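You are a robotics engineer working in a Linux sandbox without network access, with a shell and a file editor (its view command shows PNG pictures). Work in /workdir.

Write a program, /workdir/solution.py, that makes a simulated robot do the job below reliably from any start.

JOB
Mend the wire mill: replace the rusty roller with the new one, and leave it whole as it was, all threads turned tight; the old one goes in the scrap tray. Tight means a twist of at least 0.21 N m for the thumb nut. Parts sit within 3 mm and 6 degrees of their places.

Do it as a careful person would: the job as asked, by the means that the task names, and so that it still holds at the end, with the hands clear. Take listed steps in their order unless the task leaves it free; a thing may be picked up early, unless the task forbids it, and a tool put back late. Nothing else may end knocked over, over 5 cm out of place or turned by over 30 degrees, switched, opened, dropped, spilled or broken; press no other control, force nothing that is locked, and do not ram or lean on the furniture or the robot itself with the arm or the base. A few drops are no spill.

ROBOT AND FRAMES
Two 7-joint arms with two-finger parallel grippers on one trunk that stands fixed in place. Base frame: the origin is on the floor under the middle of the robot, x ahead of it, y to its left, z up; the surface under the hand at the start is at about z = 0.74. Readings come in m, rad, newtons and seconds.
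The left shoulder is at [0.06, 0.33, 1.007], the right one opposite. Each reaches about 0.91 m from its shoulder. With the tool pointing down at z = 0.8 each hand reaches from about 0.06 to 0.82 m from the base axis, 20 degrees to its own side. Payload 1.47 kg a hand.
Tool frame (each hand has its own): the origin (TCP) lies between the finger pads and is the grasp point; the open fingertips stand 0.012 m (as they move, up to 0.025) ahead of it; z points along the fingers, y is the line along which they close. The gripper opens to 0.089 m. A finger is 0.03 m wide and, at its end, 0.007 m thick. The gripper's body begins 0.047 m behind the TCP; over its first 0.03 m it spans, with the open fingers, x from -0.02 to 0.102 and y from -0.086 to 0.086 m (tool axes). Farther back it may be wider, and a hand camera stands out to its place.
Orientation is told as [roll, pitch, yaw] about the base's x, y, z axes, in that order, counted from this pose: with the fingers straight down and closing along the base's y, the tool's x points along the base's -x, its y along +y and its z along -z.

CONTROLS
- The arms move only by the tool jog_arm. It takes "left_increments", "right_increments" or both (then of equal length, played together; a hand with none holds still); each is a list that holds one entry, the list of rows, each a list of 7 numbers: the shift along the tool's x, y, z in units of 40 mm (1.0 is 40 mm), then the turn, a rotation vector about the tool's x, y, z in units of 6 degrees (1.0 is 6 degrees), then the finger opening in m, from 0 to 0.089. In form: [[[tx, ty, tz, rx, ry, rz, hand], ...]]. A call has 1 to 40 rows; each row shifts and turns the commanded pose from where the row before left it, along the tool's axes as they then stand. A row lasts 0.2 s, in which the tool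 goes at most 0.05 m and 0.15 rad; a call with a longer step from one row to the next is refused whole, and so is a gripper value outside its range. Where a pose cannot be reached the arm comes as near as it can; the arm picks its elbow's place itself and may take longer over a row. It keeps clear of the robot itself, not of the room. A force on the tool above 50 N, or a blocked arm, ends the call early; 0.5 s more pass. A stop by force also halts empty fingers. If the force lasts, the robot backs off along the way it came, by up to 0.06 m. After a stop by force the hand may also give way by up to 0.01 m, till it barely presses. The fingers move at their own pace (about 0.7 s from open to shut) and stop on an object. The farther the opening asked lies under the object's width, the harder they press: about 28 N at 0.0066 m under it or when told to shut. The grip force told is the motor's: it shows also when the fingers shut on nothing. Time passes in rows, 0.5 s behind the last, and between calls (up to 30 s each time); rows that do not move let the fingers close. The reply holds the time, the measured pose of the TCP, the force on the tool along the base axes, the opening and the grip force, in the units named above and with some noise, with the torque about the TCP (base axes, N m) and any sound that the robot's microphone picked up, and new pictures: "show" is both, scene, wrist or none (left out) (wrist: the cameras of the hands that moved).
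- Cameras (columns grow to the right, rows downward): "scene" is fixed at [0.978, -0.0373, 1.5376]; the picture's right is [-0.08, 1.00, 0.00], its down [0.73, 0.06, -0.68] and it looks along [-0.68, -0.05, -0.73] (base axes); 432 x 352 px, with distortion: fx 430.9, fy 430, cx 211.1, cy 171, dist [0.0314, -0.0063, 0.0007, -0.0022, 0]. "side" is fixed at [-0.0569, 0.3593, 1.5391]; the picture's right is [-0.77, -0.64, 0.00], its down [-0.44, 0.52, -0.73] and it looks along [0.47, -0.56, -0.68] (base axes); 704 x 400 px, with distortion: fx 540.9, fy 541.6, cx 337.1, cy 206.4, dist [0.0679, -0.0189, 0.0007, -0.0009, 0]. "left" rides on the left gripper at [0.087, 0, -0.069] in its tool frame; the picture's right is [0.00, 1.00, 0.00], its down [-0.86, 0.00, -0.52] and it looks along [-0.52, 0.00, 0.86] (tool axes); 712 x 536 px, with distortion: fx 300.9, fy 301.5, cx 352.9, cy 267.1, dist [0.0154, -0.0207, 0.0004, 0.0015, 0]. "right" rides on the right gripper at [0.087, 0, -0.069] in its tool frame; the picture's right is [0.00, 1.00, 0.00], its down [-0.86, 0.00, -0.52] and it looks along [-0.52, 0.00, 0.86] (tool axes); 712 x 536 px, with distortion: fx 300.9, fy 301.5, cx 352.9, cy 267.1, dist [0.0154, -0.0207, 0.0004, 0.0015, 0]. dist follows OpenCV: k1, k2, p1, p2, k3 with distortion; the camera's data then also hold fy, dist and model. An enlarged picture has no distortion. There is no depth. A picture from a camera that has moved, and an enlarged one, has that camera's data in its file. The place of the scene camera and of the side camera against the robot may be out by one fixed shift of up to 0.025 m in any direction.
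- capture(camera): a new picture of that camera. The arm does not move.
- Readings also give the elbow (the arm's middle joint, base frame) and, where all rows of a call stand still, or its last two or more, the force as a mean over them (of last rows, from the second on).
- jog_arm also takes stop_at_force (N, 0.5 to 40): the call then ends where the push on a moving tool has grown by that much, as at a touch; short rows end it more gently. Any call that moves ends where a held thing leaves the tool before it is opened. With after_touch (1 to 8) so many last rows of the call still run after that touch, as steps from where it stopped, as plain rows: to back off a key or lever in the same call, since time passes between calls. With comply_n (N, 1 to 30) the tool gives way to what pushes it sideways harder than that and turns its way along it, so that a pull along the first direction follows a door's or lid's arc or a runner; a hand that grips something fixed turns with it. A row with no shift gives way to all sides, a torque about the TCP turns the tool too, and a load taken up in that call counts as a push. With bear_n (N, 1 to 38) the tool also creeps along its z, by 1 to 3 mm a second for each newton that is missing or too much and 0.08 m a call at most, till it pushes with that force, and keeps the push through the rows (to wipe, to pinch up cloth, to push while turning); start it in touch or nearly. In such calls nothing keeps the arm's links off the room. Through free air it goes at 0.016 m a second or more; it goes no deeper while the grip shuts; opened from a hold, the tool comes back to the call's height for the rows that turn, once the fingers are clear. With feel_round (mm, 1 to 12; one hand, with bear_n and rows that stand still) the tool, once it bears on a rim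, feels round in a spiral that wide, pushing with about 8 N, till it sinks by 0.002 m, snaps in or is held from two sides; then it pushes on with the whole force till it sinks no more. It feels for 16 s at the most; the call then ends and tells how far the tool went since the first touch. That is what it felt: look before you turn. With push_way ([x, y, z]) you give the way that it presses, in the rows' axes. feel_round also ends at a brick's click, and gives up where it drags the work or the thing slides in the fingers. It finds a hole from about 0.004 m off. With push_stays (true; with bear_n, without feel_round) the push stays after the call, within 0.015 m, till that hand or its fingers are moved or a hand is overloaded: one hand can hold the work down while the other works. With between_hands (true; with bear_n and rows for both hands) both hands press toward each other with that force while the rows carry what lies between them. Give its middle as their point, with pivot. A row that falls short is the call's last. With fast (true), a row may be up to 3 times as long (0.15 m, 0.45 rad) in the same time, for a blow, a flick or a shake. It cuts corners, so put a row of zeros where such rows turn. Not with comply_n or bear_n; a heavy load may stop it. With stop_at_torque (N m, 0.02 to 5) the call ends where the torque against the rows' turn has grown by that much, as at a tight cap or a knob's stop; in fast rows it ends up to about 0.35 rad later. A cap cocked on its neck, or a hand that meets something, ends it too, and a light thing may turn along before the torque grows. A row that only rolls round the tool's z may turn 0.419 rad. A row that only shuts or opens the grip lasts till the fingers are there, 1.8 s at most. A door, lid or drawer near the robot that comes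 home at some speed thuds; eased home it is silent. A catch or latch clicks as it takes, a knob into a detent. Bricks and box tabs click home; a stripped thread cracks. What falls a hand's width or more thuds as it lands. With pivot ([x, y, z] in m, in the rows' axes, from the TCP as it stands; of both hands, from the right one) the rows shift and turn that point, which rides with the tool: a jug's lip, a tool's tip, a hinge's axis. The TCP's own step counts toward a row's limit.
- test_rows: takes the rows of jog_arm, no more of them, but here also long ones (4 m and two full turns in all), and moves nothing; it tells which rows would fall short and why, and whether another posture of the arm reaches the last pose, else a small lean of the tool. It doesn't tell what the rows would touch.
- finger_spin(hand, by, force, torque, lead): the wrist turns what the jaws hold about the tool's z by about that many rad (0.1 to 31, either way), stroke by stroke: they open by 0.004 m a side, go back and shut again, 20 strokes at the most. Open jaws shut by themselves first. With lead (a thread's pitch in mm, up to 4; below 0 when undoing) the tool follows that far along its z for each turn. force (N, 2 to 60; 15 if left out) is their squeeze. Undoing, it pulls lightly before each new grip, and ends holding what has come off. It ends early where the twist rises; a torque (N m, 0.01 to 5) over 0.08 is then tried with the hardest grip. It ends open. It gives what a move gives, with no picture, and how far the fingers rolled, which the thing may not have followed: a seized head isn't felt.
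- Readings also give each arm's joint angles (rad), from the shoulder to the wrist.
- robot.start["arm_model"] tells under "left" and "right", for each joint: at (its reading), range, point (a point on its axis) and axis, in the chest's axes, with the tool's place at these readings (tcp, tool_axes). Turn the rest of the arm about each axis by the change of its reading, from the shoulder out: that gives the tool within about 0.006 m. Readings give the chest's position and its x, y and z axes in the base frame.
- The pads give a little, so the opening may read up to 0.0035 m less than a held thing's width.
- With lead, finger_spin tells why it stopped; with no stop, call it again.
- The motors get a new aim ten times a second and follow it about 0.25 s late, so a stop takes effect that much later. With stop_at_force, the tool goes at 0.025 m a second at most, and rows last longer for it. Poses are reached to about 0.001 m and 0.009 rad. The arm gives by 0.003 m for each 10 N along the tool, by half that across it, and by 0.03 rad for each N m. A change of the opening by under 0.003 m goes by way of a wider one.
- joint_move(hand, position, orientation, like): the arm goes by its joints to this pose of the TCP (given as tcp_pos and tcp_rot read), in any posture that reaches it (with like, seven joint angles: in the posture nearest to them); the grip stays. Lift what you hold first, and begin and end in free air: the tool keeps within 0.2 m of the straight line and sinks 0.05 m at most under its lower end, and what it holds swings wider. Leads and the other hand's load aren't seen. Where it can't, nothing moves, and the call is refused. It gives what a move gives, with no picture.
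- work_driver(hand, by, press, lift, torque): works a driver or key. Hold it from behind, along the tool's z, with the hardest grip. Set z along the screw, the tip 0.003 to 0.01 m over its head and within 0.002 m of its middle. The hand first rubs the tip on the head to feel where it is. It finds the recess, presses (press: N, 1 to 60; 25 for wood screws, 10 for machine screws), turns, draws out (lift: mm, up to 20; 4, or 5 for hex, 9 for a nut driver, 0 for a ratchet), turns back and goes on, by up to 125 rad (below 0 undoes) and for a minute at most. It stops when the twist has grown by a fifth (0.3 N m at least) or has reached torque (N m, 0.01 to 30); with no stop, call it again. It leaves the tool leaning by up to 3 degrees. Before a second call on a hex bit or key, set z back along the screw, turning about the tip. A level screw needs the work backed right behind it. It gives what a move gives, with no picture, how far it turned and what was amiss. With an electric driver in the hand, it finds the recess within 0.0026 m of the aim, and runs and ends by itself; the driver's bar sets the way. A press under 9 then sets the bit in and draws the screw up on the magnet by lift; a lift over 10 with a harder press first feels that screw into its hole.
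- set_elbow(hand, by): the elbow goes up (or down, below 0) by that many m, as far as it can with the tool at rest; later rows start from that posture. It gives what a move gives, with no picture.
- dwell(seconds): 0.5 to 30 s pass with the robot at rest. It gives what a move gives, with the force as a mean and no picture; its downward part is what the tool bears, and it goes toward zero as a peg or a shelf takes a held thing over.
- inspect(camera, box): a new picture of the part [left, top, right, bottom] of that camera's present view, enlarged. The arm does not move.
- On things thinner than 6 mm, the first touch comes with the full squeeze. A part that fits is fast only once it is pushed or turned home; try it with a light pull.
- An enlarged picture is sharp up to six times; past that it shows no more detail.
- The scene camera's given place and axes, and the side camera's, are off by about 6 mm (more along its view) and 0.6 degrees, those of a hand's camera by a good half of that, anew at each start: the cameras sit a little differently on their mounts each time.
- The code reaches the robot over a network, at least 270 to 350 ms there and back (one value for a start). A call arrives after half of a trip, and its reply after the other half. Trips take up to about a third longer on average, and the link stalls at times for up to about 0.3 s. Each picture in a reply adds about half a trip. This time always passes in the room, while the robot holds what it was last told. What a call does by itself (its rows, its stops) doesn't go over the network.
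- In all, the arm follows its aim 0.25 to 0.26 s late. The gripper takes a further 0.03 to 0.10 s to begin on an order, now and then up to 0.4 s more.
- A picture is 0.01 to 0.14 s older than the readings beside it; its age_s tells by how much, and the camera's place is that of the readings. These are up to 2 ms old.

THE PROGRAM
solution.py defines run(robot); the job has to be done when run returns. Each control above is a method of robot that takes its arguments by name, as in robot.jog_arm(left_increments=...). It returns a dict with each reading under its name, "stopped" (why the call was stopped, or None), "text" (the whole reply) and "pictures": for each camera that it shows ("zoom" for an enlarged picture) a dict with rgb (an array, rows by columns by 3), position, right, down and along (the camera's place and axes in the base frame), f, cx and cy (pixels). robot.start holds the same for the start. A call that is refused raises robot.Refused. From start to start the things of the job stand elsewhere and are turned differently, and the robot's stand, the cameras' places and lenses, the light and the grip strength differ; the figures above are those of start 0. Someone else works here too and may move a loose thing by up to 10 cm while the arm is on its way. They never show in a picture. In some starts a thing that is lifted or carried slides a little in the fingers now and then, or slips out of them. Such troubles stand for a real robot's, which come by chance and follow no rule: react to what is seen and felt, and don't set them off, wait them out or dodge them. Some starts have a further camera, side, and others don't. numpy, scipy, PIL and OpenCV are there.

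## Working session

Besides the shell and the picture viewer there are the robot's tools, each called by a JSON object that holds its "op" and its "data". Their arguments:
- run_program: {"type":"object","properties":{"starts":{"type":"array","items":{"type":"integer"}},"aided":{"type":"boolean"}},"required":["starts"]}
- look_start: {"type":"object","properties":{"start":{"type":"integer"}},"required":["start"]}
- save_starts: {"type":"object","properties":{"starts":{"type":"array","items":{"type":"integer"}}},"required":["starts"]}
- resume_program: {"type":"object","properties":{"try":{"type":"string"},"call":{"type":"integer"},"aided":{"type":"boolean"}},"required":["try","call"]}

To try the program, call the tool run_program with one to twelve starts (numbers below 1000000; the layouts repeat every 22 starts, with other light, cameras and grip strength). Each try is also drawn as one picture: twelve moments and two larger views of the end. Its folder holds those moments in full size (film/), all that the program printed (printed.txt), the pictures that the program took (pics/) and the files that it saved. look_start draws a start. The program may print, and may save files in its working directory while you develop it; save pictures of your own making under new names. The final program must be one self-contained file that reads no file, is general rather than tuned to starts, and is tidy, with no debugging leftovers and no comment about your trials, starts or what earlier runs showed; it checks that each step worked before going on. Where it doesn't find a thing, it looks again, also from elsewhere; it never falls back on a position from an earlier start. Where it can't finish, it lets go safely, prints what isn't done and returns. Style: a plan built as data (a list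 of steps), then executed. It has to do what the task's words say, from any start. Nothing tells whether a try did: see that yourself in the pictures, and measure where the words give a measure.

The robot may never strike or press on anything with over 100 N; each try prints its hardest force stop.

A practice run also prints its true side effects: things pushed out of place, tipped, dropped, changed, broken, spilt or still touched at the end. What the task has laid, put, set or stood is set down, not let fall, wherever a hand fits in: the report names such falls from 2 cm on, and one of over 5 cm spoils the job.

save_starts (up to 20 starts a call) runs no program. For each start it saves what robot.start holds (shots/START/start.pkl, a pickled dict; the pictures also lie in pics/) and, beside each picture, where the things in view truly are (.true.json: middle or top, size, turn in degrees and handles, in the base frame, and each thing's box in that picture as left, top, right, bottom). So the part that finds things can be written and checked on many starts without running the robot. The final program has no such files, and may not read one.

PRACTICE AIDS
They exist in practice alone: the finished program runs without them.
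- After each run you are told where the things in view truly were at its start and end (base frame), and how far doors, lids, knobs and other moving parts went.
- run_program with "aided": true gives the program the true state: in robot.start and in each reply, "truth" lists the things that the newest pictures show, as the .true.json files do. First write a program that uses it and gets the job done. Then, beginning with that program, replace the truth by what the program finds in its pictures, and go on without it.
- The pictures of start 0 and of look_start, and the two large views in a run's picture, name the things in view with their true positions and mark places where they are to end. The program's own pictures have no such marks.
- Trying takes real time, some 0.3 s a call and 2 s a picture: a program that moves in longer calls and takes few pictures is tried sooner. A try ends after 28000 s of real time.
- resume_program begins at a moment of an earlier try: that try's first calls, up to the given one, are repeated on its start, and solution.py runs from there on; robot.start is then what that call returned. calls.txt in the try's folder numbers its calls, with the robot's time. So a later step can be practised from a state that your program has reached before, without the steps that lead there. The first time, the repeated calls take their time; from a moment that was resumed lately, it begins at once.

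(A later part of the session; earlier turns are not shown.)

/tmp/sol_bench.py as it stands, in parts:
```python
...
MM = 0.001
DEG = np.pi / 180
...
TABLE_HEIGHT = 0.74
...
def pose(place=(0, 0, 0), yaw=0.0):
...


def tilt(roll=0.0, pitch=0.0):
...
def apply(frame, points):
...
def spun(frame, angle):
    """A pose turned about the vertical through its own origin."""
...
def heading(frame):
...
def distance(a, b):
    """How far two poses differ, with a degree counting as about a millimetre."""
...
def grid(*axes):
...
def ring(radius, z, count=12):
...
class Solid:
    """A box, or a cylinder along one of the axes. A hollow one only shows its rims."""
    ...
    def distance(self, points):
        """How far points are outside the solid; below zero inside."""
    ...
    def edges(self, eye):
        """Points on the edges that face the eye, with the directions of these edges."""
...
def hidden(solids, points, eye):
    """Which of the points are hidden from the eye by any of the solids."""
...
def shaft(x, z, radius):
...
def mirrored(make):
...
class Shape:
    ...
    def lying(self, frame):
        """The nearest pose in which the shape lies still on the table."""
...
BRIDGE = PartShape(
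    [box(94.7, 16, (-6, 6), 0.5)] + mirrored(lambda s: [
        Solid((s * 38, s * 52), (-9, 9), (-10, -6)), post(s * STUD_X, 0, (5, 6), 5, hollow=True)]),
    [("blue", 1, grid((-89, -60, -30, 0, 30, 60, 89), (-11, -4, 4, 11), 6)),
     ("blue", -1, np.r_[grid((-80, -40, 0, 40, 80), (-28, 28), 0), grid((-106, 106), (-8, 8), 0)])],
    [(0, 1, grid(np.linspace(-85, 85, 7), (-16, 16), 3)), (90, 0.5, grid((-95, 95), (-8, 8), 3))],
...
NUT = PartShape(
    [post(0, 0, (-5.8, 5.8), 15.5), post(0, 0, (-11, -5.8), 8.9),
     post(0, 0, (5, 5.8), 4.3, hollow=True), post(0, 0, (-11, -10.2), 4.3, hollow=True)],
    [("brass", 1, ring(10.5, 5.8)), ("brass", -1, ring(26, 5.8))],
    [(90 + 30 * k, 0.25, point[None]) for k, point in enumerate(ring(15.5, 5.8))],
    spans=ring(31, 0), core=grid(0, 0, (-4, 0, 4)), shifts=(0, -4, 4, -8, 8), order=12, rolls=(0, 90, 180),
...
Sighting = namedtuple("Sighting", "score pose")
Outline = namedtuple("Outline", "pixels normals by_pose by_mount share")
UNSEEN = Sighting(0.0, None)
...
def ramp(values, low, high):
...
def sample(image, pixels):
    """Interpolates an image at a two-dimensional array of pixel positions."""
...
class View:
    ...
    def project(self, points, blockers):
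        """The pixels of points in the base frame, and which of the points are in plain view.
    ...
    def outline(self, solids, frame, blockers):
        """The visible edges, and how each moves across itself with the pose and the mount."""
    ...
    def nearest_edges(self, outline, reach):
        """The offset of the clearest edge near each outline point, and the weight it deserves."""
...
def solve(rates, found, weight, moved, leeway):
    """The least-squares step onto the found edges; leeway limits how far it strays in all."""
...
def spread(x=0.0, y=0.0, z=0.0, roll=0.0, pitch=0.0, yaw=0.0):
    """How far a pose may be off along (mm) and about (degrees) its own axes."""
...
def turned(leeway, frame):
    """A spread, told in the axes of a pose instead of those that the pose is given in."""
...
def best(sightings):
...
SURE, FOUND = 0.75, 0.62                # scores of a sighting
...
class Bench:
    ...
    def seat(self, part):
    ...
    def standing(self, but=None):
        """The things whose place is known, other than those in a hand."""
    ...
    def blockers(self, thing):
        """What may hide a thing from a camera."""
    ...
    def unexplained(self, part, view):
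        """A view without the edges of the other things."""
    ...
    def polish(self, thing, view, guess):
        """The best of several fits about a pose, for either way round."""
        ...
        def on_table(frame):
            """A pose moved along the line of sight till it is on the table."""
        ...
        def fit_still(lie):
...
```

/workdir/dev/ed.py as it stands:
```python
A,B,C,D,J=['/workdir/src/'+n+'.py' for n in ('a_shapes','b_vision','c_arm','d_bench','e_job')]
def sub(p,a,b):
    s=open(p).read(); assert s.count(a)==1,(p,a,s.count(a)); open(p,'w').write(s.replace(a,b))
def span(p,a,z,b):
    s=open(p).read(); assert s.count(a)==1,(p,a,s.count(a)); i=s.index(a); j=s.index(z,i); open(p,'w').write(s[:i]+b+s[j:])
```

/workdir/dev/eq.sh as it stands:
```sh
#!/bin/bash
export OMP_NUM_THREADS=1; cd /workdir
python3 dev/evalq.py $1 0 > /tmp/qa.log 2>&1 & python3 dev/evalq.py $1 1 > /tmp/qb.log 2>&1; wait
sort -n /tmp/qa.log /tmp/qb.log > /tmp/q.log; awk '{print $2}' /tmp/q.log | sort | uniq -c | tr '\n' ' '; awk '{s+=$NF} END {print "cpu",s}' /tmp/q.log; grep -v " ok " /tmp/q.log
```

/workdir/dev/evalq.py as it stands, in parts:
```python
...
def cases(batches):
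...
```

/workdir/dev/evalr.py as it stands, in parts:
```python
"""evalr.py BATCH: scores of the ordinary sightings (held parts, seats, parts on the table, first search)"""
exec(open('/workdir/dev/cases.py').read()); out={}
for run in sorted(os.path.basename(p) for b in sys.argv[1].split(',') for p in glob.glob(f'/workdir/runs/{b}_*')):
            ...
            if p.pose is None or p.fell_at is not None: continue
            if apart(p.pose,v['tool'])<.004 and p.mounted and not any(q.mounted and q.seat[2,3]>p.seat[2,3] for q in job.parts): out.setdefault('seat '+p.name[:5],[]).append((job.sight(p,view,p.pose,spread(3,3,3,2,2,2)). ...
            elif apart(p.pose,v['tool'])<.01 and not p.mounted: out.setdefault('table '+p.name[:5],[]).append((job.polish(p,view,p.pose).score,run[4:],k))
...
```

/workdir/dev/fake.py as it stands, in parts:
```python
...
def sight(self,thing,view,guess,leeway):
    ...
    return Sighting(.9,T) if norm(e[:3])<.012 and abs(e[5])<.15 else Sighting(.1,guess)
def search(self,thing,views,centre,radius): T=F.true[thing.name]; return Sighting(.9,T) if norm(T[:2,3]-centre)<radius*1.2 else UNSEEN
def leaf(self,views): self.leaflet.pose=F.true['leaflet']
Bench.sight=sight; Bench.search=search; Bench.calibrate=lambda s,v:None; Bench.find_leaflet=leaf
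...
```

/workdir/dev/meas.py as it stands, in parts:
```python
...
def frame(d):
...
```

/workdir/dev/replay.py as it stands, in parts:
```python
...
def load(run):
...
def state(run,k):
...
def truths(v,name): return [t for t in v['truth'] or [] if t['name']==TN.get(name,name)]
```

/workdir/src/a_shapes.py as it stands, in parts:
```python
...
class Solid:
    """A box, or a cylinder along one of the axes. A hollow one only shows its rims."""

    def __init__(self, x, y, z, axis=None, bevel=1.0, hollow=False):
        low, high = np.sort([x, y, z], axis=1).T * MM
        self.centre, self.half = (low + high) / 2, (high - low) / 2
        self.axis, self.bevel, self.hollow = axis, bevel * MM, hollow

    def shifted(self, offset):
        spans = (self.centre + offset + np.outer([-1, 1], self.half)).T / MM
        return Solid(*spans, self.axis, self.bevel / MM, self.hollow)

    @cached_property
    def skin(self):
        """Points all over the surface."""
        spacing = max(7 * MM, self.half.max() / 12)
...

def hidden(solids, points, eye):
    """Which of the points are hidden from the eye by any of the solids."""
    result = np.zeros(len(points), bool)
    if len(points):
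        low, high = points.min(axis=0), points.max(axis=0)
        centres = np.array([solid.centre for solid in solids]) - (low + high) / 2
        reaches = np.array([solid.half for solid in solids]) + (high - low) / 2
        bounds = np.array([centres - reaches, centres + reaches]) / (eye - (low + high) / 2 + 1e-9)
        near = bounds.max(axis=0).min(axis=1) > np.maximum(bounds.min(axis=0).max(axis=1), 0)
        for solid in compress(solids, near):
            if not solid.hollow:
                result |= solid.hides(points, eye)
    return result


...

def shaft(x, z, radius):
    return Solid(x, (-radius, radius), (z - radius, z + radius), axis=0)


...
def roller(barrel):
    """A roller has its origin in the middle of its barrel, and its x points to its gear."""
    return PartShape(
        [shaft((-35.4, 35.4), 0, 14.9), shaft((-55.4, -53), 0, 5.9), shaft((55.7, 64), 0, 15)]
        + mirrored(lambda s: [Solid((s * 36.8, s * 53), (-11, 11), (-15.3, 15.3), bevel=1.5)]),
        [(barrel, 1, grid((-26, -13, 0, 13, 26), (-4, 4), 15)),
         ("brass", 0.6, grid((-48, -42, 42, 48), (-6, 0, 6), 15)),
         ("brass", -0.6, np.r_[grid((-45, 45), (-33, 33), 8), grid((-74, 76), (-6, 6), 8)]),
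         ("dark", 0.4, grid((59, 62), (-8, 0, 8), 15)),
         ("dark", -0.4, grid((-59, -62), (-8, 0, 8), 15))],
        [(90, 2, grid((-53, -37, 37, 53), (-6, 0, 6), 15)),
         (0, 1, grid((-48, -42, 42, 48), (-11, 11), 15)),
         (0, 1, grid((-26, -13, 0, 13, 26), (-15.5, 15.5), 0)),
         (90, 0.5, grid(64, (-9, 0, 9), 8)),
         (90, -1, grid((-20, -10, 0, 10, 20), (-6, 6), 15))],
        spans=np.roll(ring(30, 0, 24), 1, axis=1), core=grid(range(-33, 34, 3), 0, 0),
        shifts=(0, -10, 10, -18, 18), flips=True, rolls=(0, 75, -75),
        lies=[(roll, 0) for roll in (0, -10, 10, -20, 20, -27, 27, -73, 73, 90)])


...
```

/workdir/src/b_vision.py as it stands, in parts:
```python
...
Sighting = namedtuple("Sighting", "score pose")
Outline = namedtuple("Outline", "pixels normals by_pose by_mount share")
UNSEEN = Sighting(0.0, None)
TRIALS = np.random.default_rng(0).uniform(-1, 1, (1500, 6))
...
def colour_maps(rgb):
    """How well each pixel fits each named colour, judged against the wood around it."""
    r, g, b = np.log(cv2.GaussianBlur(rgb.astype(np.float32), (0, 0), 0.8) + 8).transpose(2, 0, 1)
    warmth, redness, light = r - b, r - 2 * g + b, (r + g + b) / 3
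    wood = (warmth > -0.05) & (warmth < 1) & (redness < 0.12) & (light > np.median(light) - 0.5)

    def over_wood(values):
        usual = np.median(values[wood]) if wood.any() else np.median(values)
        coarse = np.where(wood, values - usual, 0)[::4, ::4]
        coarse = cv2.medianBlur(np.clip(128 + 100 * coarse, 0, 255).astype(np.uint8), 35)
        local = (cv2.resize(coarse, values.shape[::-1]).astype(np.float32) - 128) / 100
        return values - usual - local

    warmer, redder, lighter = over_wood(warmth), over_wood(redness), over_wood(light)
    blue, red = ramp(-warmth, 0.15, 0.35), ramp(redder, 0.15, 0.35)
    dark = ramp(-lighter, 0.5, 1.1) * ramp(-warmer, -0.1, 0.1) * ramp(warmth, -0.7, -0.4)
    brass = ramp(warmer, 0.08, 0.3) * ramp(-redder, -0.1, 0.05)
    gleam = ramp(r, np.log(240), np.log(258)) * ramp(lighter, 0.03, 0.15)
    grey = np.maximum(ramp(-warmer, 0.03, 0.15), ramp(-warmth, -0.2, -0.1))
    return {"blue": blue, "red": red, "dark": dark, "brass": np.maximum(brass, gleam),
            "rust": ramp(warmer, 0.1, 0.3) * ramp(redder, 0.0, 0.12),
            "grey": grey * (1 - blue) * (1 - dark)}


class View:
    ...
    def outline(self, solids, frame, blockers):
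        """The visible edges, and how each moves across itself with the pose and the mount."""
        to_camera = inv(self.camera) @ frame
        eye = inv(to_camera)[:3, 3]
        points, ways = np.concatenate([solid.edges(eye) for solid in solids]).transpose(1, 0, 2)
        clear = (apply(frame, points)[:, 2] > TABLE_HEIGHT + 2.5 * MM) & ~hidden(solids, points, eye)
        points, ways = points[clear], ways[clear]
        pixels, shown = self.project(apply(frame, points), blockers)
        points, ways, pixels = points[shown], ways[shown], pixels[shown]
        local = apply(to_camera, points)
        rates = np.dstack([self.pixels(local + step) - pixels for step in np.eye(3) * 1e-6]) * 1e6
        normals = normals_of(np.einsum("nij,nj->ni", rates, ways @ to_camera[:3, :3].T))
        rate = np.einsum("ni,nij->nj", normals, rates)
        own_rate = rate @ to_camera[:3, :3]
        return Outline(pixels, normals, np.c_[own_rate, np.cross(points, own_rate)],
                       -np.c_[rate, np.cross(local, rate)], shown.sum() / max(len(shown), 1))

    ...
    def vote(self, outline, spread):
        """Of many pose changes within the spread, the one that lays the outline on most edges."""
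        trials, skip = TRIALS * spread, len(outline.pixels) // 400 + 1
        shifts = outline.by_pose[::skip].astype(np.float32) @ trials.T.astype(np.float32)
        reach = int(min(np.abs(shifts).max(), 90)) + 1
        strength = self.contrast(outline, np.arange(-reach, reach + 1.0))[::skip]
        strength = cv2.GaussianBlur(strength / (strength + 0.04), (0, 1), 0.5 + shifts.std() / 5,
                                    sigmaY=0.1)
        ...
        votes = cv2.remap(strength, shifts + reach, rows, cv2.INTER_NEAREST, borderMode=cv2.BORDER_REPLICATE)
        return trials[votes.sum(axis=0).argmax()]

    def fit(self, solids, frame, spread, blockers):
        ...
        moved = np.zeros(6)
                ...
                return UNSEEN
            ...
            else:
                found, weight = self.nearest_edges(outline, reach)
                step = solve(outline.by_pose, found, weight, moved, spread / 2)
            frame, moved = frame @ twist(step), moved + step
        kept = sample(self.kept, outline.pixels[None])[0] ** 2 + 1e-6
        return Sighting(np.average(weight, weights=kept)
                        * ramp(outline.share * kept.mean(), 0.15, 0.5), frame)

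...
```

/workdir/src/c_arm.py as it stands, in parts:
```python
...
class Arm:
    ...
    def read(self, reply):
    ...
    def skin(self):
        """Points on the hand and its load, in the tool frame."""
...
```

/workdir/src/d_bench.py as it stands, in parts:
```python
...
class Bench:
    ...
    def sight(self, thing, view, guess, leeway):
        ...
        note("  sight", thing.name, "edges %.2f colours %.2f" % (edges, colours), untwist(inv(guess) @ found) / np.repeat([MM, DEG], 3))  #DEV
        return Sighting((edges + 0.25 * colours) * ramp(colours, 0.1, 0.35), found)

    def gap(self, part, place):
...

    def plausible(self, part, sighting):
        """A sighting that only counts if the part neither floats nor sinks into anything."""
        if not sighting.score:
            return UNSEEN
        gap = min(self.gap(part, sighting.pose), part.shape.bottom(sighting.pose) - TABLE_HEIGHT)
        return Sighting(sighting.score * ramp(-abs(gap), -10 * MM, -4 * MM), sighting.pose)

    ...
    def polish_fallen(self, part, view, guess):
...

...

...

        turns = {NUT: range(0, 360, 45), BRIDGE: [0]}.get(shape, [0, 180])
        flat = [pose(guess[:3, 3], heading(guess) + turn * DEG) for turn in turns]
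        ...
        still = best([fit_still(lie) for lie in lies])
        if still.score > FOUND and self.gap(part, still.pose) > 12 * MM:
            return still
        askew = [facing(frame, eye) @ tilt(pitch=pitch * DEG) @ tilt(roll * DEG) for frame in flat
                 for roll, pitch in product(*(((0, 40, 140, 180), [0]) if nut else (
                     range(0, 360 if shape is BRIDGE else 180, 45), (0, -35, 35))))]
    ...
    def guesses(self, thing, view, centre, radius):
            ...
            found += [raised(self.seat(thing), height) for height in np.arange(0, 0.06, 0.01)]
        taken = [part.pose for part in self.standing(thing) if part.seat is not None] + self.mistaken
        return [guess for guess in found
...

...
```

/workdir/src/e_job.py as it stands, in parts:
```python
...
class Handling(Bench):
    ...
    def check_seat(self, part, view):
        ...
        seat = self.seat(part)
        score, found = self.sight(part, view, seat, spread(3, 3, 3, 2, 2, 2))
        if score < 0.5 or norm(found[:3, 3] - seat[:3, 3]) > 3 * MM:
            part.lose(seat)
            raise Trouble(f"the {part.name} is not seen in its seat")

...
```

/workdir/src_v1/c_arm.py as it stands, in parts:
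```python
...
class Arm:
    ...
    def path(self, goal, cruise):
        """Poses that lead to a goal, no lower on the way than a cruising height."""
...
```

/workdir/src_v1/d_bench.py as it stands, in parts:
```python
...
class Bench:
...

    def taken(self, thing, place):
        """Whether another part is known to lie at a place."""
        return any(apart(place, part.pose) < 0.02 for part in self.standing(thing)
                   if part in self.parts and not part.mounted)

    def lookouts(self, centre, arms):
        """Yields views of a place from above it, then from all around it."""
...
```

```bash
cd /workdir && export OMP_NUM_THREADS=1; cat > /tmp/e.py <<'EOF'
exec(open('/workdir/dev/ed.py').read())
sub(A,'''    """A box, or a cylinder along one of the axes. A hollow one only shows its rims."""

    def __init__(self, x, y, z, axis=None, bevel=1.0, hollow=False):
''','''    """A box, or a cylinder along one of the axes.

    A hollow one only shows its rims. The weight is what its edges count for in a picture.
    """

    def __init__(self, x, y, z, axis=None, bevel=1.0, hollow=False, weight=1.0):
''')
sub(A,"self.axis, self.bevel, self.hollow = axis, bevel * MM, hollow","self.axis, self.bevel, self.hollow, self.weight = axis, bevel * MM, hollow, weight")
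sub(A,"Solid((s * 36.8, s * 53), (-11, 11), (-15.3, 15.3), bevel=1.5)]),","\n            Solid((s * 36.8, s * 53), (-11, 11), (-15.3, 15.3), bevel=1.5, weight=3)]),")
sub(A,"[(barrel, 1, grid((-26, -13, 0, 13, 26), (-4, 4), 15)),","[(barrel, 1, grid((-26, -13, 0, 13, 26), (-7, 0, 7), 15)),")
sub(B,'"pixels normals by_pose by_mount share"','"pixels normals weights by_pose by_mount share"')
span(B,"        points, ways = np.concatenate([solid.edges(eye)","        local = apply(to_camera, points)",'''        edges = [solid.edges(eye) for solid in solids]
        weights = np.repeat([solid.weight for solid in solids], [len(rows) for rows in edges])
        points, ways = np.concatenate(edges).transpose(1, 0, 2)
        placed = apply(frame, points)
        clear = np.flatnonzero((placed[:, 2] > TABLE_HEIGHT + 2.5 * MM) & ~hidden(solids, points, eye))
        pixels, shown = self.project(placed[clear], blockers)
        points, ways, weights = (values[clear[shown]] for values in (points, ways, weights))
        pixels = pixels[shown]
''')
sub(B,"return Outline(pixels, normals, np.c_[own_rate","return Outline(pixels, normals, weights, np.c_[own_rate")
sub(B,"np.average(weight, weights=kept)","np.average(weight, weights=kept * outline.weights)")
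sub(B,"return trials[votes.sum(axis=0).argmax()]","return trials[(outline.weights[::skip] @ votes).argmax()]")
sub(B,'''    grey = np.maximum(''','''    pale = ramp(lighter, 0.2, 0.4) * ramp(warmer, -0.2, -0.08)
    grey = np.maximum(''')
sub(B,'''"dark": dark, "brass": np.maximum(brass, gleam),''','''"dark": cv2.morphologyEx(dark, cv2.MORPH_CLOSE, np.ones((5, 5))),
            "brass": np.max([brass, gleam, pale], axis=0),''')
sub(D,'''        if not sighting.score:
            return UNSEEN
        gap =''','''        if not sighting.score or self.taken(part, sighting.pose):
            return UNSEEN
        doubts = sum(distance(place, sighting.pose) < 8 * MM for place in self.mistaken)
        gap =''')
sub(D,"return Sighting(sighting.score * ramp(-abs(gap), -10 * MM, -4 * MM), sighting.pose)","score = sighting.score * 0.85 ** doubts * ramp(-abs(gap), -10 * MM, -4 * MM)\n        return Sighting(score, sighting.pose)")
sub(D,'''    def plausible(self''','''    def taken(self, thing, place):
        """Whether a place is where another part is known to be."""
        return any(norm(other.pose[:3, 3] - place[:3, 3]) < 14 * MM
                   for other in self.standing(thing) if other in self.parts)

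    def plausible(self''')
span(D,"        taken = [part.pose for part","\n    def search(",'''        return [guess for guess in found if not self.taken(thing, guess)]
''')
span(D,"        turns = {NUT: range(0, 360, 45)","        if still.score > FOUND and",'''        def flat(frame):
            turns = {NUT: range(0, 360, 45), BRIDGE: [0]}.get(shape, [0, 180])
            return [pose(frame[:3, 3], heading(frame) + turn * DEG) for turn in turns]

        def lies(frame):
            return [shape.lying(frame)] + [
                on_table(level @ tilt(roll * DEG)) for roll in shape.rolls
                for level in flat(frame)[:1 if nut and roll != 90 else None]]

        still = best([fit_still(lie) for lie in lies(guess)])
        for _ in range(2):
            if not 0.25 < still.score < 1:
                break
            before, level = still, flat(still.pose)[0]
            still = best([still] + [fit_still(lie) for shift in ring(8 * MM, 0, 4)
                                    for lie in lies(spun(level @ pose(shift), 20 * DEG * nut))])
            if still.score < before.score + 0.03:
                break
''')
sub(D,"@ tilt(roll * DEG) for frame in flat\n","@ tilt(roll * DEG) for frame in flat(guess)\n")
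EOF
python3 /tmp/e.py; time dev/eq.sh 022,024
```

```text
      4 FALSE      11 WRONG       5 miss     146 ok cpu 928.1
11 WRONG 0.90 e3 l0/180 dy0 far  022_start4:10:other z8 d0.41 cpu 12.1
19 WRONG 0.74 e9 l80/79 dy180 near 022_start5:75:rusty z15 d0.18 cpu 2.9
21 WRONG 0.78 e8 l78/79 dy180 near 022_start5:86:rusty z15 d0.18 cpu 2.4
33 miss 0.33 far  022_start7:29:groov z72 d0.31 cpu 8.9
34 miss 0.00 far  022_start7:30:groov z72 d0.33 cpu 3.8
35 WRONG 0.98 e1 l0/180 dy0 far  022_start8:4:crank z8 d0.37 cpu 9.2
42 WRONG 0.88 e1 l0/180 dy0 far  022_start12:6:other z8 d0.38 cpu 12.3
55 WRONG 1.08 e2 l10/180 dy0 far  022_start12:47:crank z8 d0.38 cpu 10.7
83 miss 0.61 far  022_start14:17:groov z15 d0.37 cpu 7.0
88 WRONG 0.69 e9 l41/47 dy1 far  022_start14:24:rusty z121 d0.28 cpu 13.9
109 FALSE 0.80 e22 l28/32 dy0 far  024_start23:4:crank z149 d0.24 cpu 14.4
124 FALSE 0.78 e78 l39/0 dy0 redo 024_start25:7:crank z8 d0.42 cpu 12.6
127 WRONG 0.79 e8 l2/0 dy180 near 024_start25:15:rusty z15 d0.20 cpu 3.4
135 WRONG 0.84 e1 l0/180 dy0 far  024_start26:4:crank z8 d0.40 cpu 12.6
136 FALSE 0.89 e207 l173/0 dy0 far  024_start26:5:other z8 d0.41 cpu 4.8
137 miss 0.04 redo 024_start26:6:other z8 d0.29 cpu 11.8
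142 FALSE 0.73 e129 l30/0 dy0 redo 024_start27:9:other z8 d0.29 cpu 12.4
155 WRONG 0.76 e9 l79/87 dy180 near 024_start27:40:groov z15 d0.19 cpu 2.7
157 WRONG 0.77 e7 l72/70 dy180 near 024_start27:44:groov z15 d0.19 cpu 3.1
165 miss 0.59 far  024_start28:9:other z15 d0.44 cpu 14.0
real	8m0.491s
user	15m35.468s
sys	0m2.788s
```

```bash
cd /workdir && export OMP_NUM_THREADS=1; python3 dev/showq.py 022,024 "[19,127,155,157,109,136]" | cut -c1-200; cat > /tmp/t.py <<'EOF'
exec(open('/workdir/dev/evalq.py').read().split("if __name__=='__main__':\n  for i,")[0])
for i,(run,k,name,t) in enumerate(cases(['022','024'])):
    if i not in (19,21,127,155,157): continue
    job,view,v=state(run,k); part=job.things[name]; un=job.unexplained(part,view); f=job.polish(part,un,part.pose); QUIET[0]=False; print(i)
    for T in (f.pose,spun(f.pose,np.pi)@tilt(0),f.pose@pose(yaw=np.pi)): job.sight(part,un,T,spread(2,2,1,2,0,1))
    QUIET[0]=True
EOF
python3 /tmp/t.py | cut -c1-60
```

```text
19 022_start5 75 rusty roller [0.453, 0.216, 0.755] believed (0.4542 0.2121 0.7547 y89 p0 r79) found 0.74 (0.4542 0.2117 0.7557 y-91 p-0 r-80)
109 024_start23 4 crank-side nut [0.686, 0.064, 0.889] believed - found 0.80 (0.6933 0.0691 0.8713 y-141 p-8 r27)
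127 024_start25 15 rusty roller [0.44, 0.067, 0.755] believed (0.4389 0.0620 0.7553 y76 p0 r0) found 0.79 (0.4395 0.0633 0.7536 y-105 p-1 r1)
136 024_start26 5 other nut [0.639, 0.302, 0.748] believed - found 0.89 (0.6029 0.0987 0.7662 y15 p7 r178)
155 024_start27 40 grooved roller [0.513, 0.021, 0.755] believed (0.5104 0.0174 0.7558 y68 p0 r-88) found 0.76 (0.5120 0.0166 0.7560 y-111 p-0 r79)
157 024_start27 44 grooved roller [0.516, 0.016, 0.755] believed (0.5144 0.0124 0.7562 y84 p0 r73) found 0.77 (0.5143 0.0133 0.7533 y-96 p0 r-72)
19
  sight rusty roller edges 0.52 colours 0.66 [-0.201  0.472 
  sight rusty roller edges 0.39 colours 0.52 [ 0.548  1.161 
  sight rusty roller edges 0.59 colours 0.49 [ 0.205 -0.418 
21
  sight rusty roller edges 0.61 colours 0.68 [-0.001  0.039 
  sight rusty roller edges 0.41 colours 0.52 [-0.012  0.45  
  sight rusty roller edges 0.63 colours 0.51 [ 0.056 -0.119 
127
  sight rusty roller edges 0.58 colours 0.76 [ 0.03   0.054 
  sight rusty roller edges 0.51 colours 0.76 [-0.363  0.109 
  sight rusty roller edges 0.56 colours 0.78 [-0.451 -0.096 
155
  sight grooved roller edges 0.57 colours 0.71 [0.028 0.133 
  sight grooved roller edges 0.33 colours 0.52 [ 0.32  -1.06
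  sight grooved roller edges 0.54 colours 0.52 [ 0.162  0.67
157
  sight grooved roller edges 0.60 colours 0.66 [-0.066 -0.01
  sight grooved roller edges 0.34 colours 0.56 [-1.057 -0.79
  sight grooved roller edges 0.62 colours 0.58 [ 0.161  0.00
```

View /workdir/v/a.png

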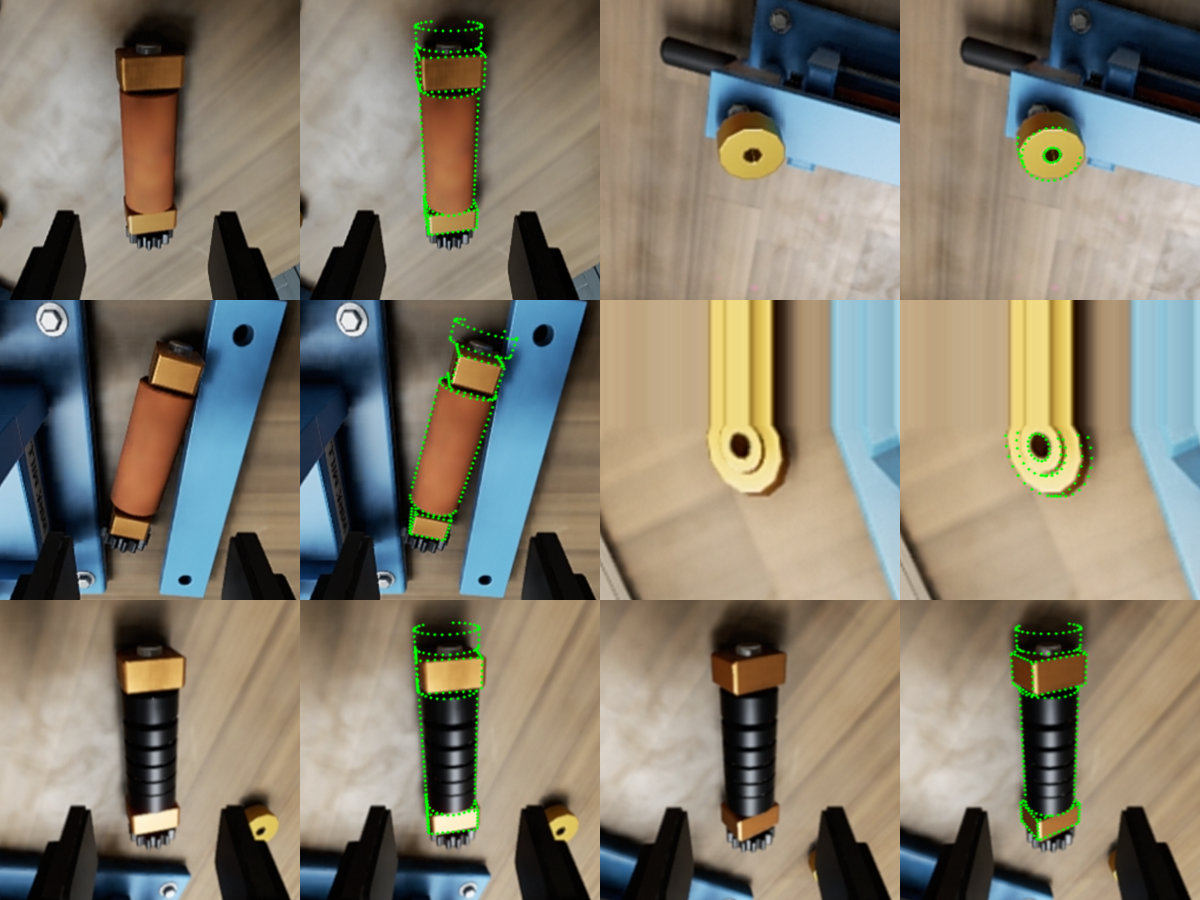

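```bash
cd /workdir && export OMP_NUM_THREADS=1; cat > /tmp/mk.py <<'EOF'
exec(open('/workdir/dev/cases.py').read()); out=[]
for run in sorted(os.path.basename(p) for b in ('022','024') for p in glob.glob(f'/workdir/runs/{b}_*')):
    V=load(run); cnt={}
    for k,v in enumerate(V):
        if k<4: continue
        for name in ('new roller','rusty roller','grooved roller'):
            ts=truths(v,name)
            if len(ts)!=1 or v['things'][name][1] and v['load']!=name: continue
            t=ts[0]; held=v['load']==name
            if (not held and (v['load'] or t['centre'][2]>.762 or t['centre'][2]<.7)): continue
            far=norm(v['reported'][:3,3]-t['centre'])
            key=(name,held,tuple(np.round(np.array(t['centre'])/.02)),far<.25); cnt[key]=cnt.get(key,0)+1
            if far>.45 or cnt[key]>(2 if far<.25 else 1): continue
            job,view,v=state(run,k); part=job.things[name]; sh=part.shape
            px,shown=view.project(np.array([t['centre']])+grid((-.03,.03),(-.03,.03),.01),job.blockers(part))
            if shown.mean()<.7 and not held: continue
            mid=(sh.skin.max(0)+sh.skin.min(0))/2; G=pose(t['centre'],t['yaw']*DEG)@pose(-mid)
            if held: f=best([job.sight(part,view,v['tool']@v['hold'],s) for s in (spread(3,2,2,4,3,1.5),spread(10,3,6,10,10,2))])
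            else: f=best([job.sight(part,view,G@tilt(s*t['tilt']*DEG),spread(3,3,2,4,0,2)) for s in (1,-1)])
            if f.score>.55 and np.cos(heading(f.pose)-t['yaw']*DEG)>0: out.append((run,k,name,'held' if held else 'near' if far<.25 else 'far',f.pose))
pickle.dump(out,open('/tmp/rollers.pkl','wb')); print(len(out))
EOF
python3 /tmp/mk.py; cat > dev/evalf.py <<'EOF'
"""margins of the right way round over the wrong one, and of the right roll over a wrong one"""
exec(open('/workdir/dev/cases.py').read()); out={}
for i,(run,k,name,kind,T) in enumerate(pickle.load(open('/tmp/rollers.pkl','rb'))):
    if len(sys.argv)>1 and i%2!=int(sys.argv[1]): continue
    job,view,v=state(run,k); part=job.things[name]; sh=part.shape; sp=spread(3,3,2,4,2*(kind=='held'),2)
    a=best([job.sight(part,view,T,sp*s) for s in (1,.3)]).score; b=best([job.sight(part,view,T@pose(yaw=np.pi),sp*s) for s in (1,.3)]).score
    flat=abs(T[2,2])>.8; L=pose(T[:3,3],heading(T))
    c=best([job.sight(part,view,L@tilt(r*DEG),turned(spread(7,7,1,10*(abs(r)==75),0,4),tilt(r*DEG))) for r in ((75,-75) if flat else (0,))]).score if kind!='held' else 0
    out.setdefault(kind,[]).append((a,a-b,a-c,'%s:%d'%(run[2:].replace('start',''),k)))
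for kind,L in sorted(out.items()):
    for j,w in enumerate(('score','end','roll')):
        if kind=='held' and j==2: continue
        L.sort(key=lambda x:x[j]); print(kind.ljust(5),w.ljust(5),len(L),np.percentile([x[j] for x in L],[10,50]).round(2),*['%.2f %s'%(x[j],x[3]) for x in L[:5]])
EOF
time python3 dev/evalf.py
```

```text
201
far   score 30 [0.72 0.8 ] 0.61 2_14:17 0.63 4_24:17 0.70 4_27:30 0.72 4_22:13 0.72 4_27:11
far   end   30 [0.05 0.09] 0.04 4_29:18 0.04 4_25:14 0.05 2_12:27 0.05 4_27:56 0.06 2_8:4
far   roll  30 [0.04 0.12] -0.01 2_17:16 0.04 4_27:30 0.04 2_7:21 0.04 2_4:4 0.05 2_14:22
held  score 79 [0.7 0.8] 0.66 4_27:53 0.66 4_27:50 0.67 4_27:41 0.67 4_27:45 0.67 4_27:49
held  end   79 [0.03 0.12] 0.00 4_27:50 0.02 4_27:46 0.02 2_13:24 0.02 4_27:42 0.02 2_5:85
near  score 92 [0.74 0.8 ] 0.70 2_7:7 0.70 2_5:75 0.71 4_27:51 0.72 4_25:15 0.72 2_14:5
near  end   92 [0.02 0.11] -0.05 2_5:75 -0.03 4_27:40 -0.00 2_5:72 -0.00 2_5:72 0.00 2_5:74
near  roll  92 [0.13 0.23] -0.01 2_7:7 0.03 2_14:5 0.04 4_24:7 0.07 2_5:74 0.07 4_25:18
real	1m19.053s
user	1m20.540s
sys	0m2.511s
```

```bash
cd /workdir && export OMP_NUM_THREADS=1; cat dev/common.py | head -12 | cut -c1-220; cat > /tmp/e.py <<'EOF'
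exec(open('/workdir/dev/ed.py').read())
span(A,"        [shaft((-35.4, 35.4), 0, 14.9)","        [(barrel, 1",'''        [shaft((-35.4, 35.4), 0, 14.9), shaft((-55.4, -53), 0, 5.9),
         Gear((55.7, 64), (-15, 15), (-15, 15), axis=0, weight=GW)]
        + mirrored(lambda s: [
            Solid((s * 36.8, s * 53), (-11, 11), (-15.3, 15.3), bevel=1.5, weight=BW)]),
''')
sub(A,'''def hidden(solids''','''import os; GW, BW, TEETH = eval(os.environ.get("P", "3,3,12"))
class Gear(Solid):
    """A cylinder whose teeth show as edges all over the side that faces the eye."""

    def corners(self, half, sight):
        teeth = [(y, z) for y, z, _ in ring(half[0], 0, TEETH) if y * sight[0] + z * sight[1] > half[0] ** 2] if TEETH else []
        return super().corners(half, sight) + teeth


def hidden(solids''')
EOF
python3 /tmp/e.py; for p in "3,3,0 3,3,16" "2,2,32 3,2,32"; do set -- $p; (P=$1 python3 dev/evalf.py > /tmp/a & P=$2 python3 dev/evalf.py > /tmp/b; wait); echo $1; cut -c1-70 /tmp/a; echo $2; cut -c1-70 /tmp/b; done
```

```text
import sys,json,glob,pickle,time,os
def source(names):
    return ''.join(open(f).read() for n in names for f in sorted(glob.glob(f'/workdir/src/{n}_*.py')))
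exec(compile(source(os.environ.get('MODS','ab')),'src','exec'))
np.set_printoptions(suppress=True,linewidth=170,precision=3)
from tr import truth,start
R0=np.diag([-1.,1.,-1.])
def tool(o,h):
    T=np.eye(4); T[:3,:3]=Rotation.from_euler('xyz',o[h+'_tcp_rot']).as_matrix()@R0; T[:3,3]=o[h+'_tcp_pos']; return T
def start_view(st,h): return View(st['pictures'][h],np.zeros(6),(tool(st,h),gripper(round(st[h+'_gripper_width']*1e3))))
def file_view(path,w,mount=np.zeros(6)):
    d=json.load(open(path.replace('.png','.json'))); d['rgb']=cv2.imread(path)[:,:,::-1].copy()
3,3,0
far   score 30 [0.71 0.8 ] 0.62 2_14:17 0.62 4_24:17 0.69 4_27:30 0.71
far   end   30 [0.11 0.17] 0.09 4_29:18 0.10 2_17:16 0.11 4_25:14 0.12
far   roll  30 [0.03 0.09] -0.04 2_17:16 0.00 2_14:22 0.03 2_4:4 0.03 
held  score 79 [0.68 0.74] 0.65 4_27:45 0.65 4_27:49 0.66 4_27:53 0.66
held  end   79 [0.1  0.14] 0.05 2_12:29 0.08 4_27:23 0.08 2_12:39 0.09
near  score 92 [0.73 0.79] 0.69 2_7:7 0.69 2_14:5 0.69 4_27:51 0.70 4_
near  end   92 [0.09 0.18] 0.02 2_5:72 0.02 4_27:40 0.04 4_27:52 0.05 
near  roll  92 [0.1 0.2] -0.03 2_7:7 -0.01 2_14:5 0.05 2_5:74 0.06 2_1
3,3,16
far   score 30 [0.67 0.77] 0.59 4_24:17 0.62 2_14:17 0.66 4_27:30 0.67
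far   end   30 [0.14 0.2 ] 0.13 4_25:14 0.13 2_13:14 0.14 2_17:16 0.14
far   roll  30 [0.03 0.08] -0.04 2_17:16 0.00 2_7:21 0.03 2_14:22 0.03
held  score 79 [0.66 0.71] 0.63 4_27:53 0.64 4_27:49 0.64 4_27:37 0.64
held  end   79 [0.13 0.18] 0.06 2_12:29 0.08 4_29:25 0.11 4_27:23 0.11
near  score 92 [0.7  0.76] 0.64 2_14:5 0.66 4_27:51 0.67 4_27:55 0.67 
near  end   92 [0.11 0.22] -0.00 2_5:72 0.07 4_27:40 0.07 4_22:18 0.07
near  roll  92 [0.07 0.16] -0.03 2_14:5 -0.01 2_7:7 0.02 2_5:74 0.02 2
2,2,32
far   score 30 [0.65 0.75] 0.58 4_24:17 0.60 2_14:17 0.65 4_22:13 0.65
far   end   30 [0.16 0.22] 0.13 2_12:27 0.15 4_27:56 0.16 4_25:14 0.16
far   roll  30 [0.02 0.07] -0.03 2_17:16 0.00 2_7:21 0.02 2_10:14 0.02
held  score 79 [0.65 0.7 ] 0.62 4_27:49 0.63 4_27:53 0.64 4_27:45 0.64
held  end   79 [0.15 0.19] 0.10 2_12:29 0.12 2_12:38 0.13 2_12:39 0.14
near  score 92 [0.7  0.75] 0.65 4_27:51 0.66 4_27:40 0.66 2_14:5 0.66 
near  end   92 [0.13 0.25] 0.07 2_5:72 0.08 4_27:40 0.09 4_27:52 0.09 
near  roll  92 [0.07 0.14] -0.02 2_7:7 -0.01 2_14:5 0.01 2_5:74 0.01 4
3,2,32
far   score 30 [0.64 0.73] 0.56 4_24:17 0.60 2_14:17 0.63 4_27:30 0.64
far   end   30 [0.18 0.26] 0.18 2_17:16 0.18 2_12:27 0.18 4_27:56 0.19
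far   roll  30 [0.01 0.05] -0.06 2_17:16 -0.01 2_7:21 0.01 2_14:22 0.0
held  score 79 [0.63 0.68] 0.61 4_27:37 0.61 4_27:49 0.62 4_27:41 0.62
held  end   79 [0.18 0.22] 0.12 2_12:29 0.15 2_12:36 0.15 2_12:38 0.16
near  score 92 [0.69 0.74] 0.64 2_14:5 0.64 4_27:51 0.64 4_27:55 0.65 
near  end   92 [0.15 0.29] 0.11 2_5:72 0.12 4_27:52 0.12 4_27:40 0.12 
near  roll  92 [0.05 0.11] -0.03 2_14:5 -0.02 2_7:7 -0.01 2_5:74 0.00 
```

```bash
cd /workdir && export OMP_NUM_THREADS=1; cat > /tmp/e.py <<'EOF'
exec(open('/workdir/dev/ed.py').read())
span(A,'import os; GW','def hidden(solids','')
sub(A,'''shaft((-55.4, -53), 0, 5.9),
         Gear((55.7, 64), (-15, 15), (-15, 15), axis=0, weight=GW)]''','''shaft((-55.4, -53), 0, 5.9), shaft((55.7, 64), 0, 15, 3)]''')
sub(A,"weight=BW","weight=3")
sub(A,'''def shaft(x, z, radius):
    return Solid(x, (-radius, radius), (z - radius, z + radius), axis=0)''','''def shaft(x, z, radius, weight=1.0):
    return Solid(x, (-radius, radius), (z - radius, z + radius), axis=0, weight=weight)''')
sub(B,"                found, weight = self.nearest_edges(outline, reach)\n                step = solve(outline.by_pose, found, weight, moved, spread / 2)",
"                zoom = max(np.median(norm(outline.by_pose[:, :3], axis=1)) * ZZ * MM, 1)\n                found, weight = self.nearest_edges(outline, reach * zoom)\n                step = solve(outline.by_pose, found, weight, moved, spread / 2)")
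sub(B,"UNSEEN = Sighting","import os; ZZ = float(os.environ.get('P', 0.7))\nUNSEEN = Sighting")
EOF
python3 /tmp/e.py; for p in "0.6 0.9"; do set -- $p; (P=$1 python3 dev/evalf.py > /tmp/a & P=$2 python3 dev/evalf.py > /tmp/b; wait); echo $1; cut -c1-70 /tmp/a; echo $2; cut -c1-70 /tmp/b; done
```

```text
0.6
far   score 30 [0.71 0.8 ] 0.62 2_14:17 0.62 4_24:17 0.69 4_27:30 0.71
far   end   30 [0.11 0.17] 0.09 4_29:18 0.10 2_17:16 0.11 4_25:14 0.12
far   roll  30 [0.03 0.09] -0.04 2_17:16 0.00 2_14:22 0.03 2_4:4 0.03 
held  score 79 [0.82 0.9 ] 0.76 4_27:53 0.77 4_27:41 0.78 4_27:49 0.78
held  end   79 [0.13 0.18] 0.10 4_27:41 0.11 2_12:29 0.11 4_27:45 0.11
near  score 92 [0.73 0.81] 0.69 2_7:7 0.69 2_14:5 0.69 4_27:51 0.70 4_
near  end   92 [0.09 0.2 ] -0.00 2_5:72 0.01 4_27:40 0.02 4_27:52 0.03
near  roll  92 [0.1  0.21] -0.03 2_7:7 -0.01 2_14:5 0.05 2_5:74 0.06 2
0.9
far   score 30 [0.71 0.81] 0.62 2_14:17 0.62 4_24:17 0.69 4_27:30 0.71
far   end   30 [0.12 0.17] 0.09 4_29:18 0.11 4_25:14 0.12 2_13:14 0.12
far   roll  30 [0.03 0.1 ] -0.01 2_17:16 0.01 2_14:22 0.03 2_4:4 0.03 
held  score 79 [0.89 0.97] 0.83 4_27:53 0.84 4_27:41 0.86 4_27:37 0.86
held  end   79 [0.15 0.18] 0.10 4_29:25 0.11 4_27:41 0.13 4_27:45 0.13
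near  score 92 [0.83 0.9 ] 0.77 4_27:55 0.77 4_27:51 0.78 2_7:7 0.78 4
near  end   92 [0.07 0.21] 0.01 4_27:40 0.03 4_27:52 0.03 2_5:72 0.03 
near  roll  92 [0.1  0.21] -0.02 2_7:7 0.01 2_14:5 0.06 2_5:74 0.07 4_
```

```bash
cd /workdir && export OMP_NUM_THREADS=1; cat > /tmp/e.py <<'EOF'
exec(open('/workdir/dev/ed.py').read())
sub(B,"                zoom = max(np.median(norm(outline.by_pose[:, :3], axis=1)) * ZZ * MM, 1)\n                found, weight = self.nearest_edges(outline, reach * zoom)\n","                found, weight = self.nearest_edges(outline, reach)\n")
sub(B,"import os; ZZ = float(os.environ.get('P', 0.7))\n","")
sub(B,'''        kept = sample(self.kept''','''        millimetre = np.median(norm(outline.by_pose[:, :3], axis=1)) * MM
        if millimetre > reach:
            _, weight = self.nearest_edges(outline, millimetre)
        kept = sample(self.kept''')
sub(D,'''        return Sighting((edges + 0.25 * colours) * ramp(colours, 0.1, 0.35), found)
''','''        score = edges + 0.25 * colours - 0.04 * self.is_reversed(thing, found)
        return Sighting(max(score, 0) * ramp(colours, 0.1, 0.35), found)

    def is_reversed(self, thing, place):
        """Whether a pose has a roller's gear at the other end than it is believed to be."""
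        return (thing in self.parts and thing.shape.order == 1 and thing in self.standing()
                and place[:3, 0] @ thing.pose[:3, 0] < 0)
''')
sub(J,'''        score, found = self.sight(part, view, seat, spread(3, 3, 3, 2, 2, 2))
        if score < 0.5 or norm(found[:3, 3] - seat[:3, 3]) > 3 * MM:
''','''        score, found = best([self.sight(part, view, spun(seat, turn), spread(3, 3, 3, 2, 2, 2))
                             for turn in (0, np.pi)])
        if score < 0.5 or norm(found[:3, 3] - seat[:3, 3]) > 3 * MM or self.is_reversed(part, found):
''')
EOF
python3 /tmp/e.py; sed -i "s/out.setdefault('seat '+p.name\[:5\],\[\]).append((job.sight(p,view,p.pose,spread(3,3,3,2,2,2)).score,run\[4:\],k))/s=[job.sight(p,view,spun(p.pose,a),spread(3,3,3,2,2,2)).score for a in (0,np.pi)]; out.setdefault('seat '+p.name[:5],[]).append((s[0],run[4:],k)); 'roller' in p.name and out.setdefault('seat end',[]).append((s[0]-s[1],run[4:],k))/" dev/evalr.py;  (python3 dev/evalr.py 022 > /tmp/r1a 2>&1 & python3 dev/evalr.py 024,021 > /tmp/r1b 2>&1; wait); cat /tmp/r1a /tmp/r1b | sed 's/start//g;s/0\././g' | grep -v "crank\|other"
```

```text
first right  32 [.75 .83 .88] .61 5:1 .69 12:3 .69 5:2 .75 1:1
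first wrong  8 [.   .   .16] .52 17:3 .00 7:3 .00 5:0 .00 17:1
hold bridg   7 [1.   1.03 1.08] 1.00 5:9 1.01 1:9 1.01 12:44 1.03 10:9
hold groov   15 [.85 .88 .9 ] .85 12:39 .85 12:38 .85 1:26 .86 7:19
hold new r   8 [.83 .86 .89] .81 5:96 .84 5:97 .84 7:25 .86 5:94
hold rusty   5 [.87 .91 .93] .86 7:22 .87 1:15 .91 17:17 .91 12:24
seat bridg   9 [.92 .93 .96] .91 12:45 .92 17:29 .92 14:13 .92 10:8
seat end     39 [.18 .21 .26] .03 5:101 .17 7:21 .17 1:30 .17 14:16
seat groov   13 [.65 .7  .74] .62 14:16 .64 17:13 .67 1:11 .69 12:20
seat new r   18 [.64 .79 .84] .37 5:101 .41 5:100 .74 7:30 .74 17:21
seat rusty   8 [.68 .72 .76] .67 14:22 .68 7:21 .70 5:14 .71 12:23
table bridg  11 [.96 1.02 1.03] .66 12:43 .96 14:15 1.00 10:10 1.01 1:28
table groov  12 [.77 .79 .82] .74 10:13 .77 12:22 .78 7:27 .78 12:34
table new r  6 [.79 .82 .85] .78 12:31 .80 5:92 .81 7:24 .84 12:26
table rusty  7 [.8  .82 .83] .77 7:23 .82 1:19 .82 5:91 .82 1:16
first right  35 [.74 .82 .89] .67 3:0 .68 22:3 .68 24:0 .73 11:0
first wrong  13 [.  .  .4] .51 27:0 .50 27:1 .00 3:1 .00 29:3
hold bridg   17 [.97 1.03 1.07] .95 22:25 .96 16:27 .98 0:29 1.00 24:29
hold groov   12 [.85 .88 .91] .80 0:24 .84 11:12 .85 11:24 .85 23:13
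hold new r   10 [.8  .85 .88] .77 27:23 .81 28:68 .81 22:19 .82 11:21
hold rusty   12 [.84 .87 .93] .82 22:16 .84 28:65 .84 16:15 .85 29:15
seat bridg   18 [.88 .95 .99] .86 28:11 .87 27:7 .89 3:8 .92 11:8
seat end     36 [.15 .21 .26] .10 27:13 .11 28:61 .12 16:25 .15 25:13
seat groov   17 [.64 .72 .76] .63 11:11 .63 28:14 .65 27:10 .66 25:10
seat new r   9 [.71 .78 .86] .71 24:24 .71 28:69 .76 11:22 .77 23:23
seat rusty   10 [.64 .73 .83] .61 27:13 .64 11:14 .65 28:61 .72 29:14
table bridg  19 [.92 1.02 1.08] .00 0:27 .85 28:13 .94 22:24 .97 22:11
table groov  70 [.58 .74 .82] .00 27:56 .47 27:57 .56 27:76 .56 27:109
table new r  12 [.75 .81 .85] .74 11:20 .75 22:18 .75 28:67 .78 0:17
table rusty  20 [.71 .79 .85] .00 27:17 .61 25:24 .72 23:18 .72 22:17
```

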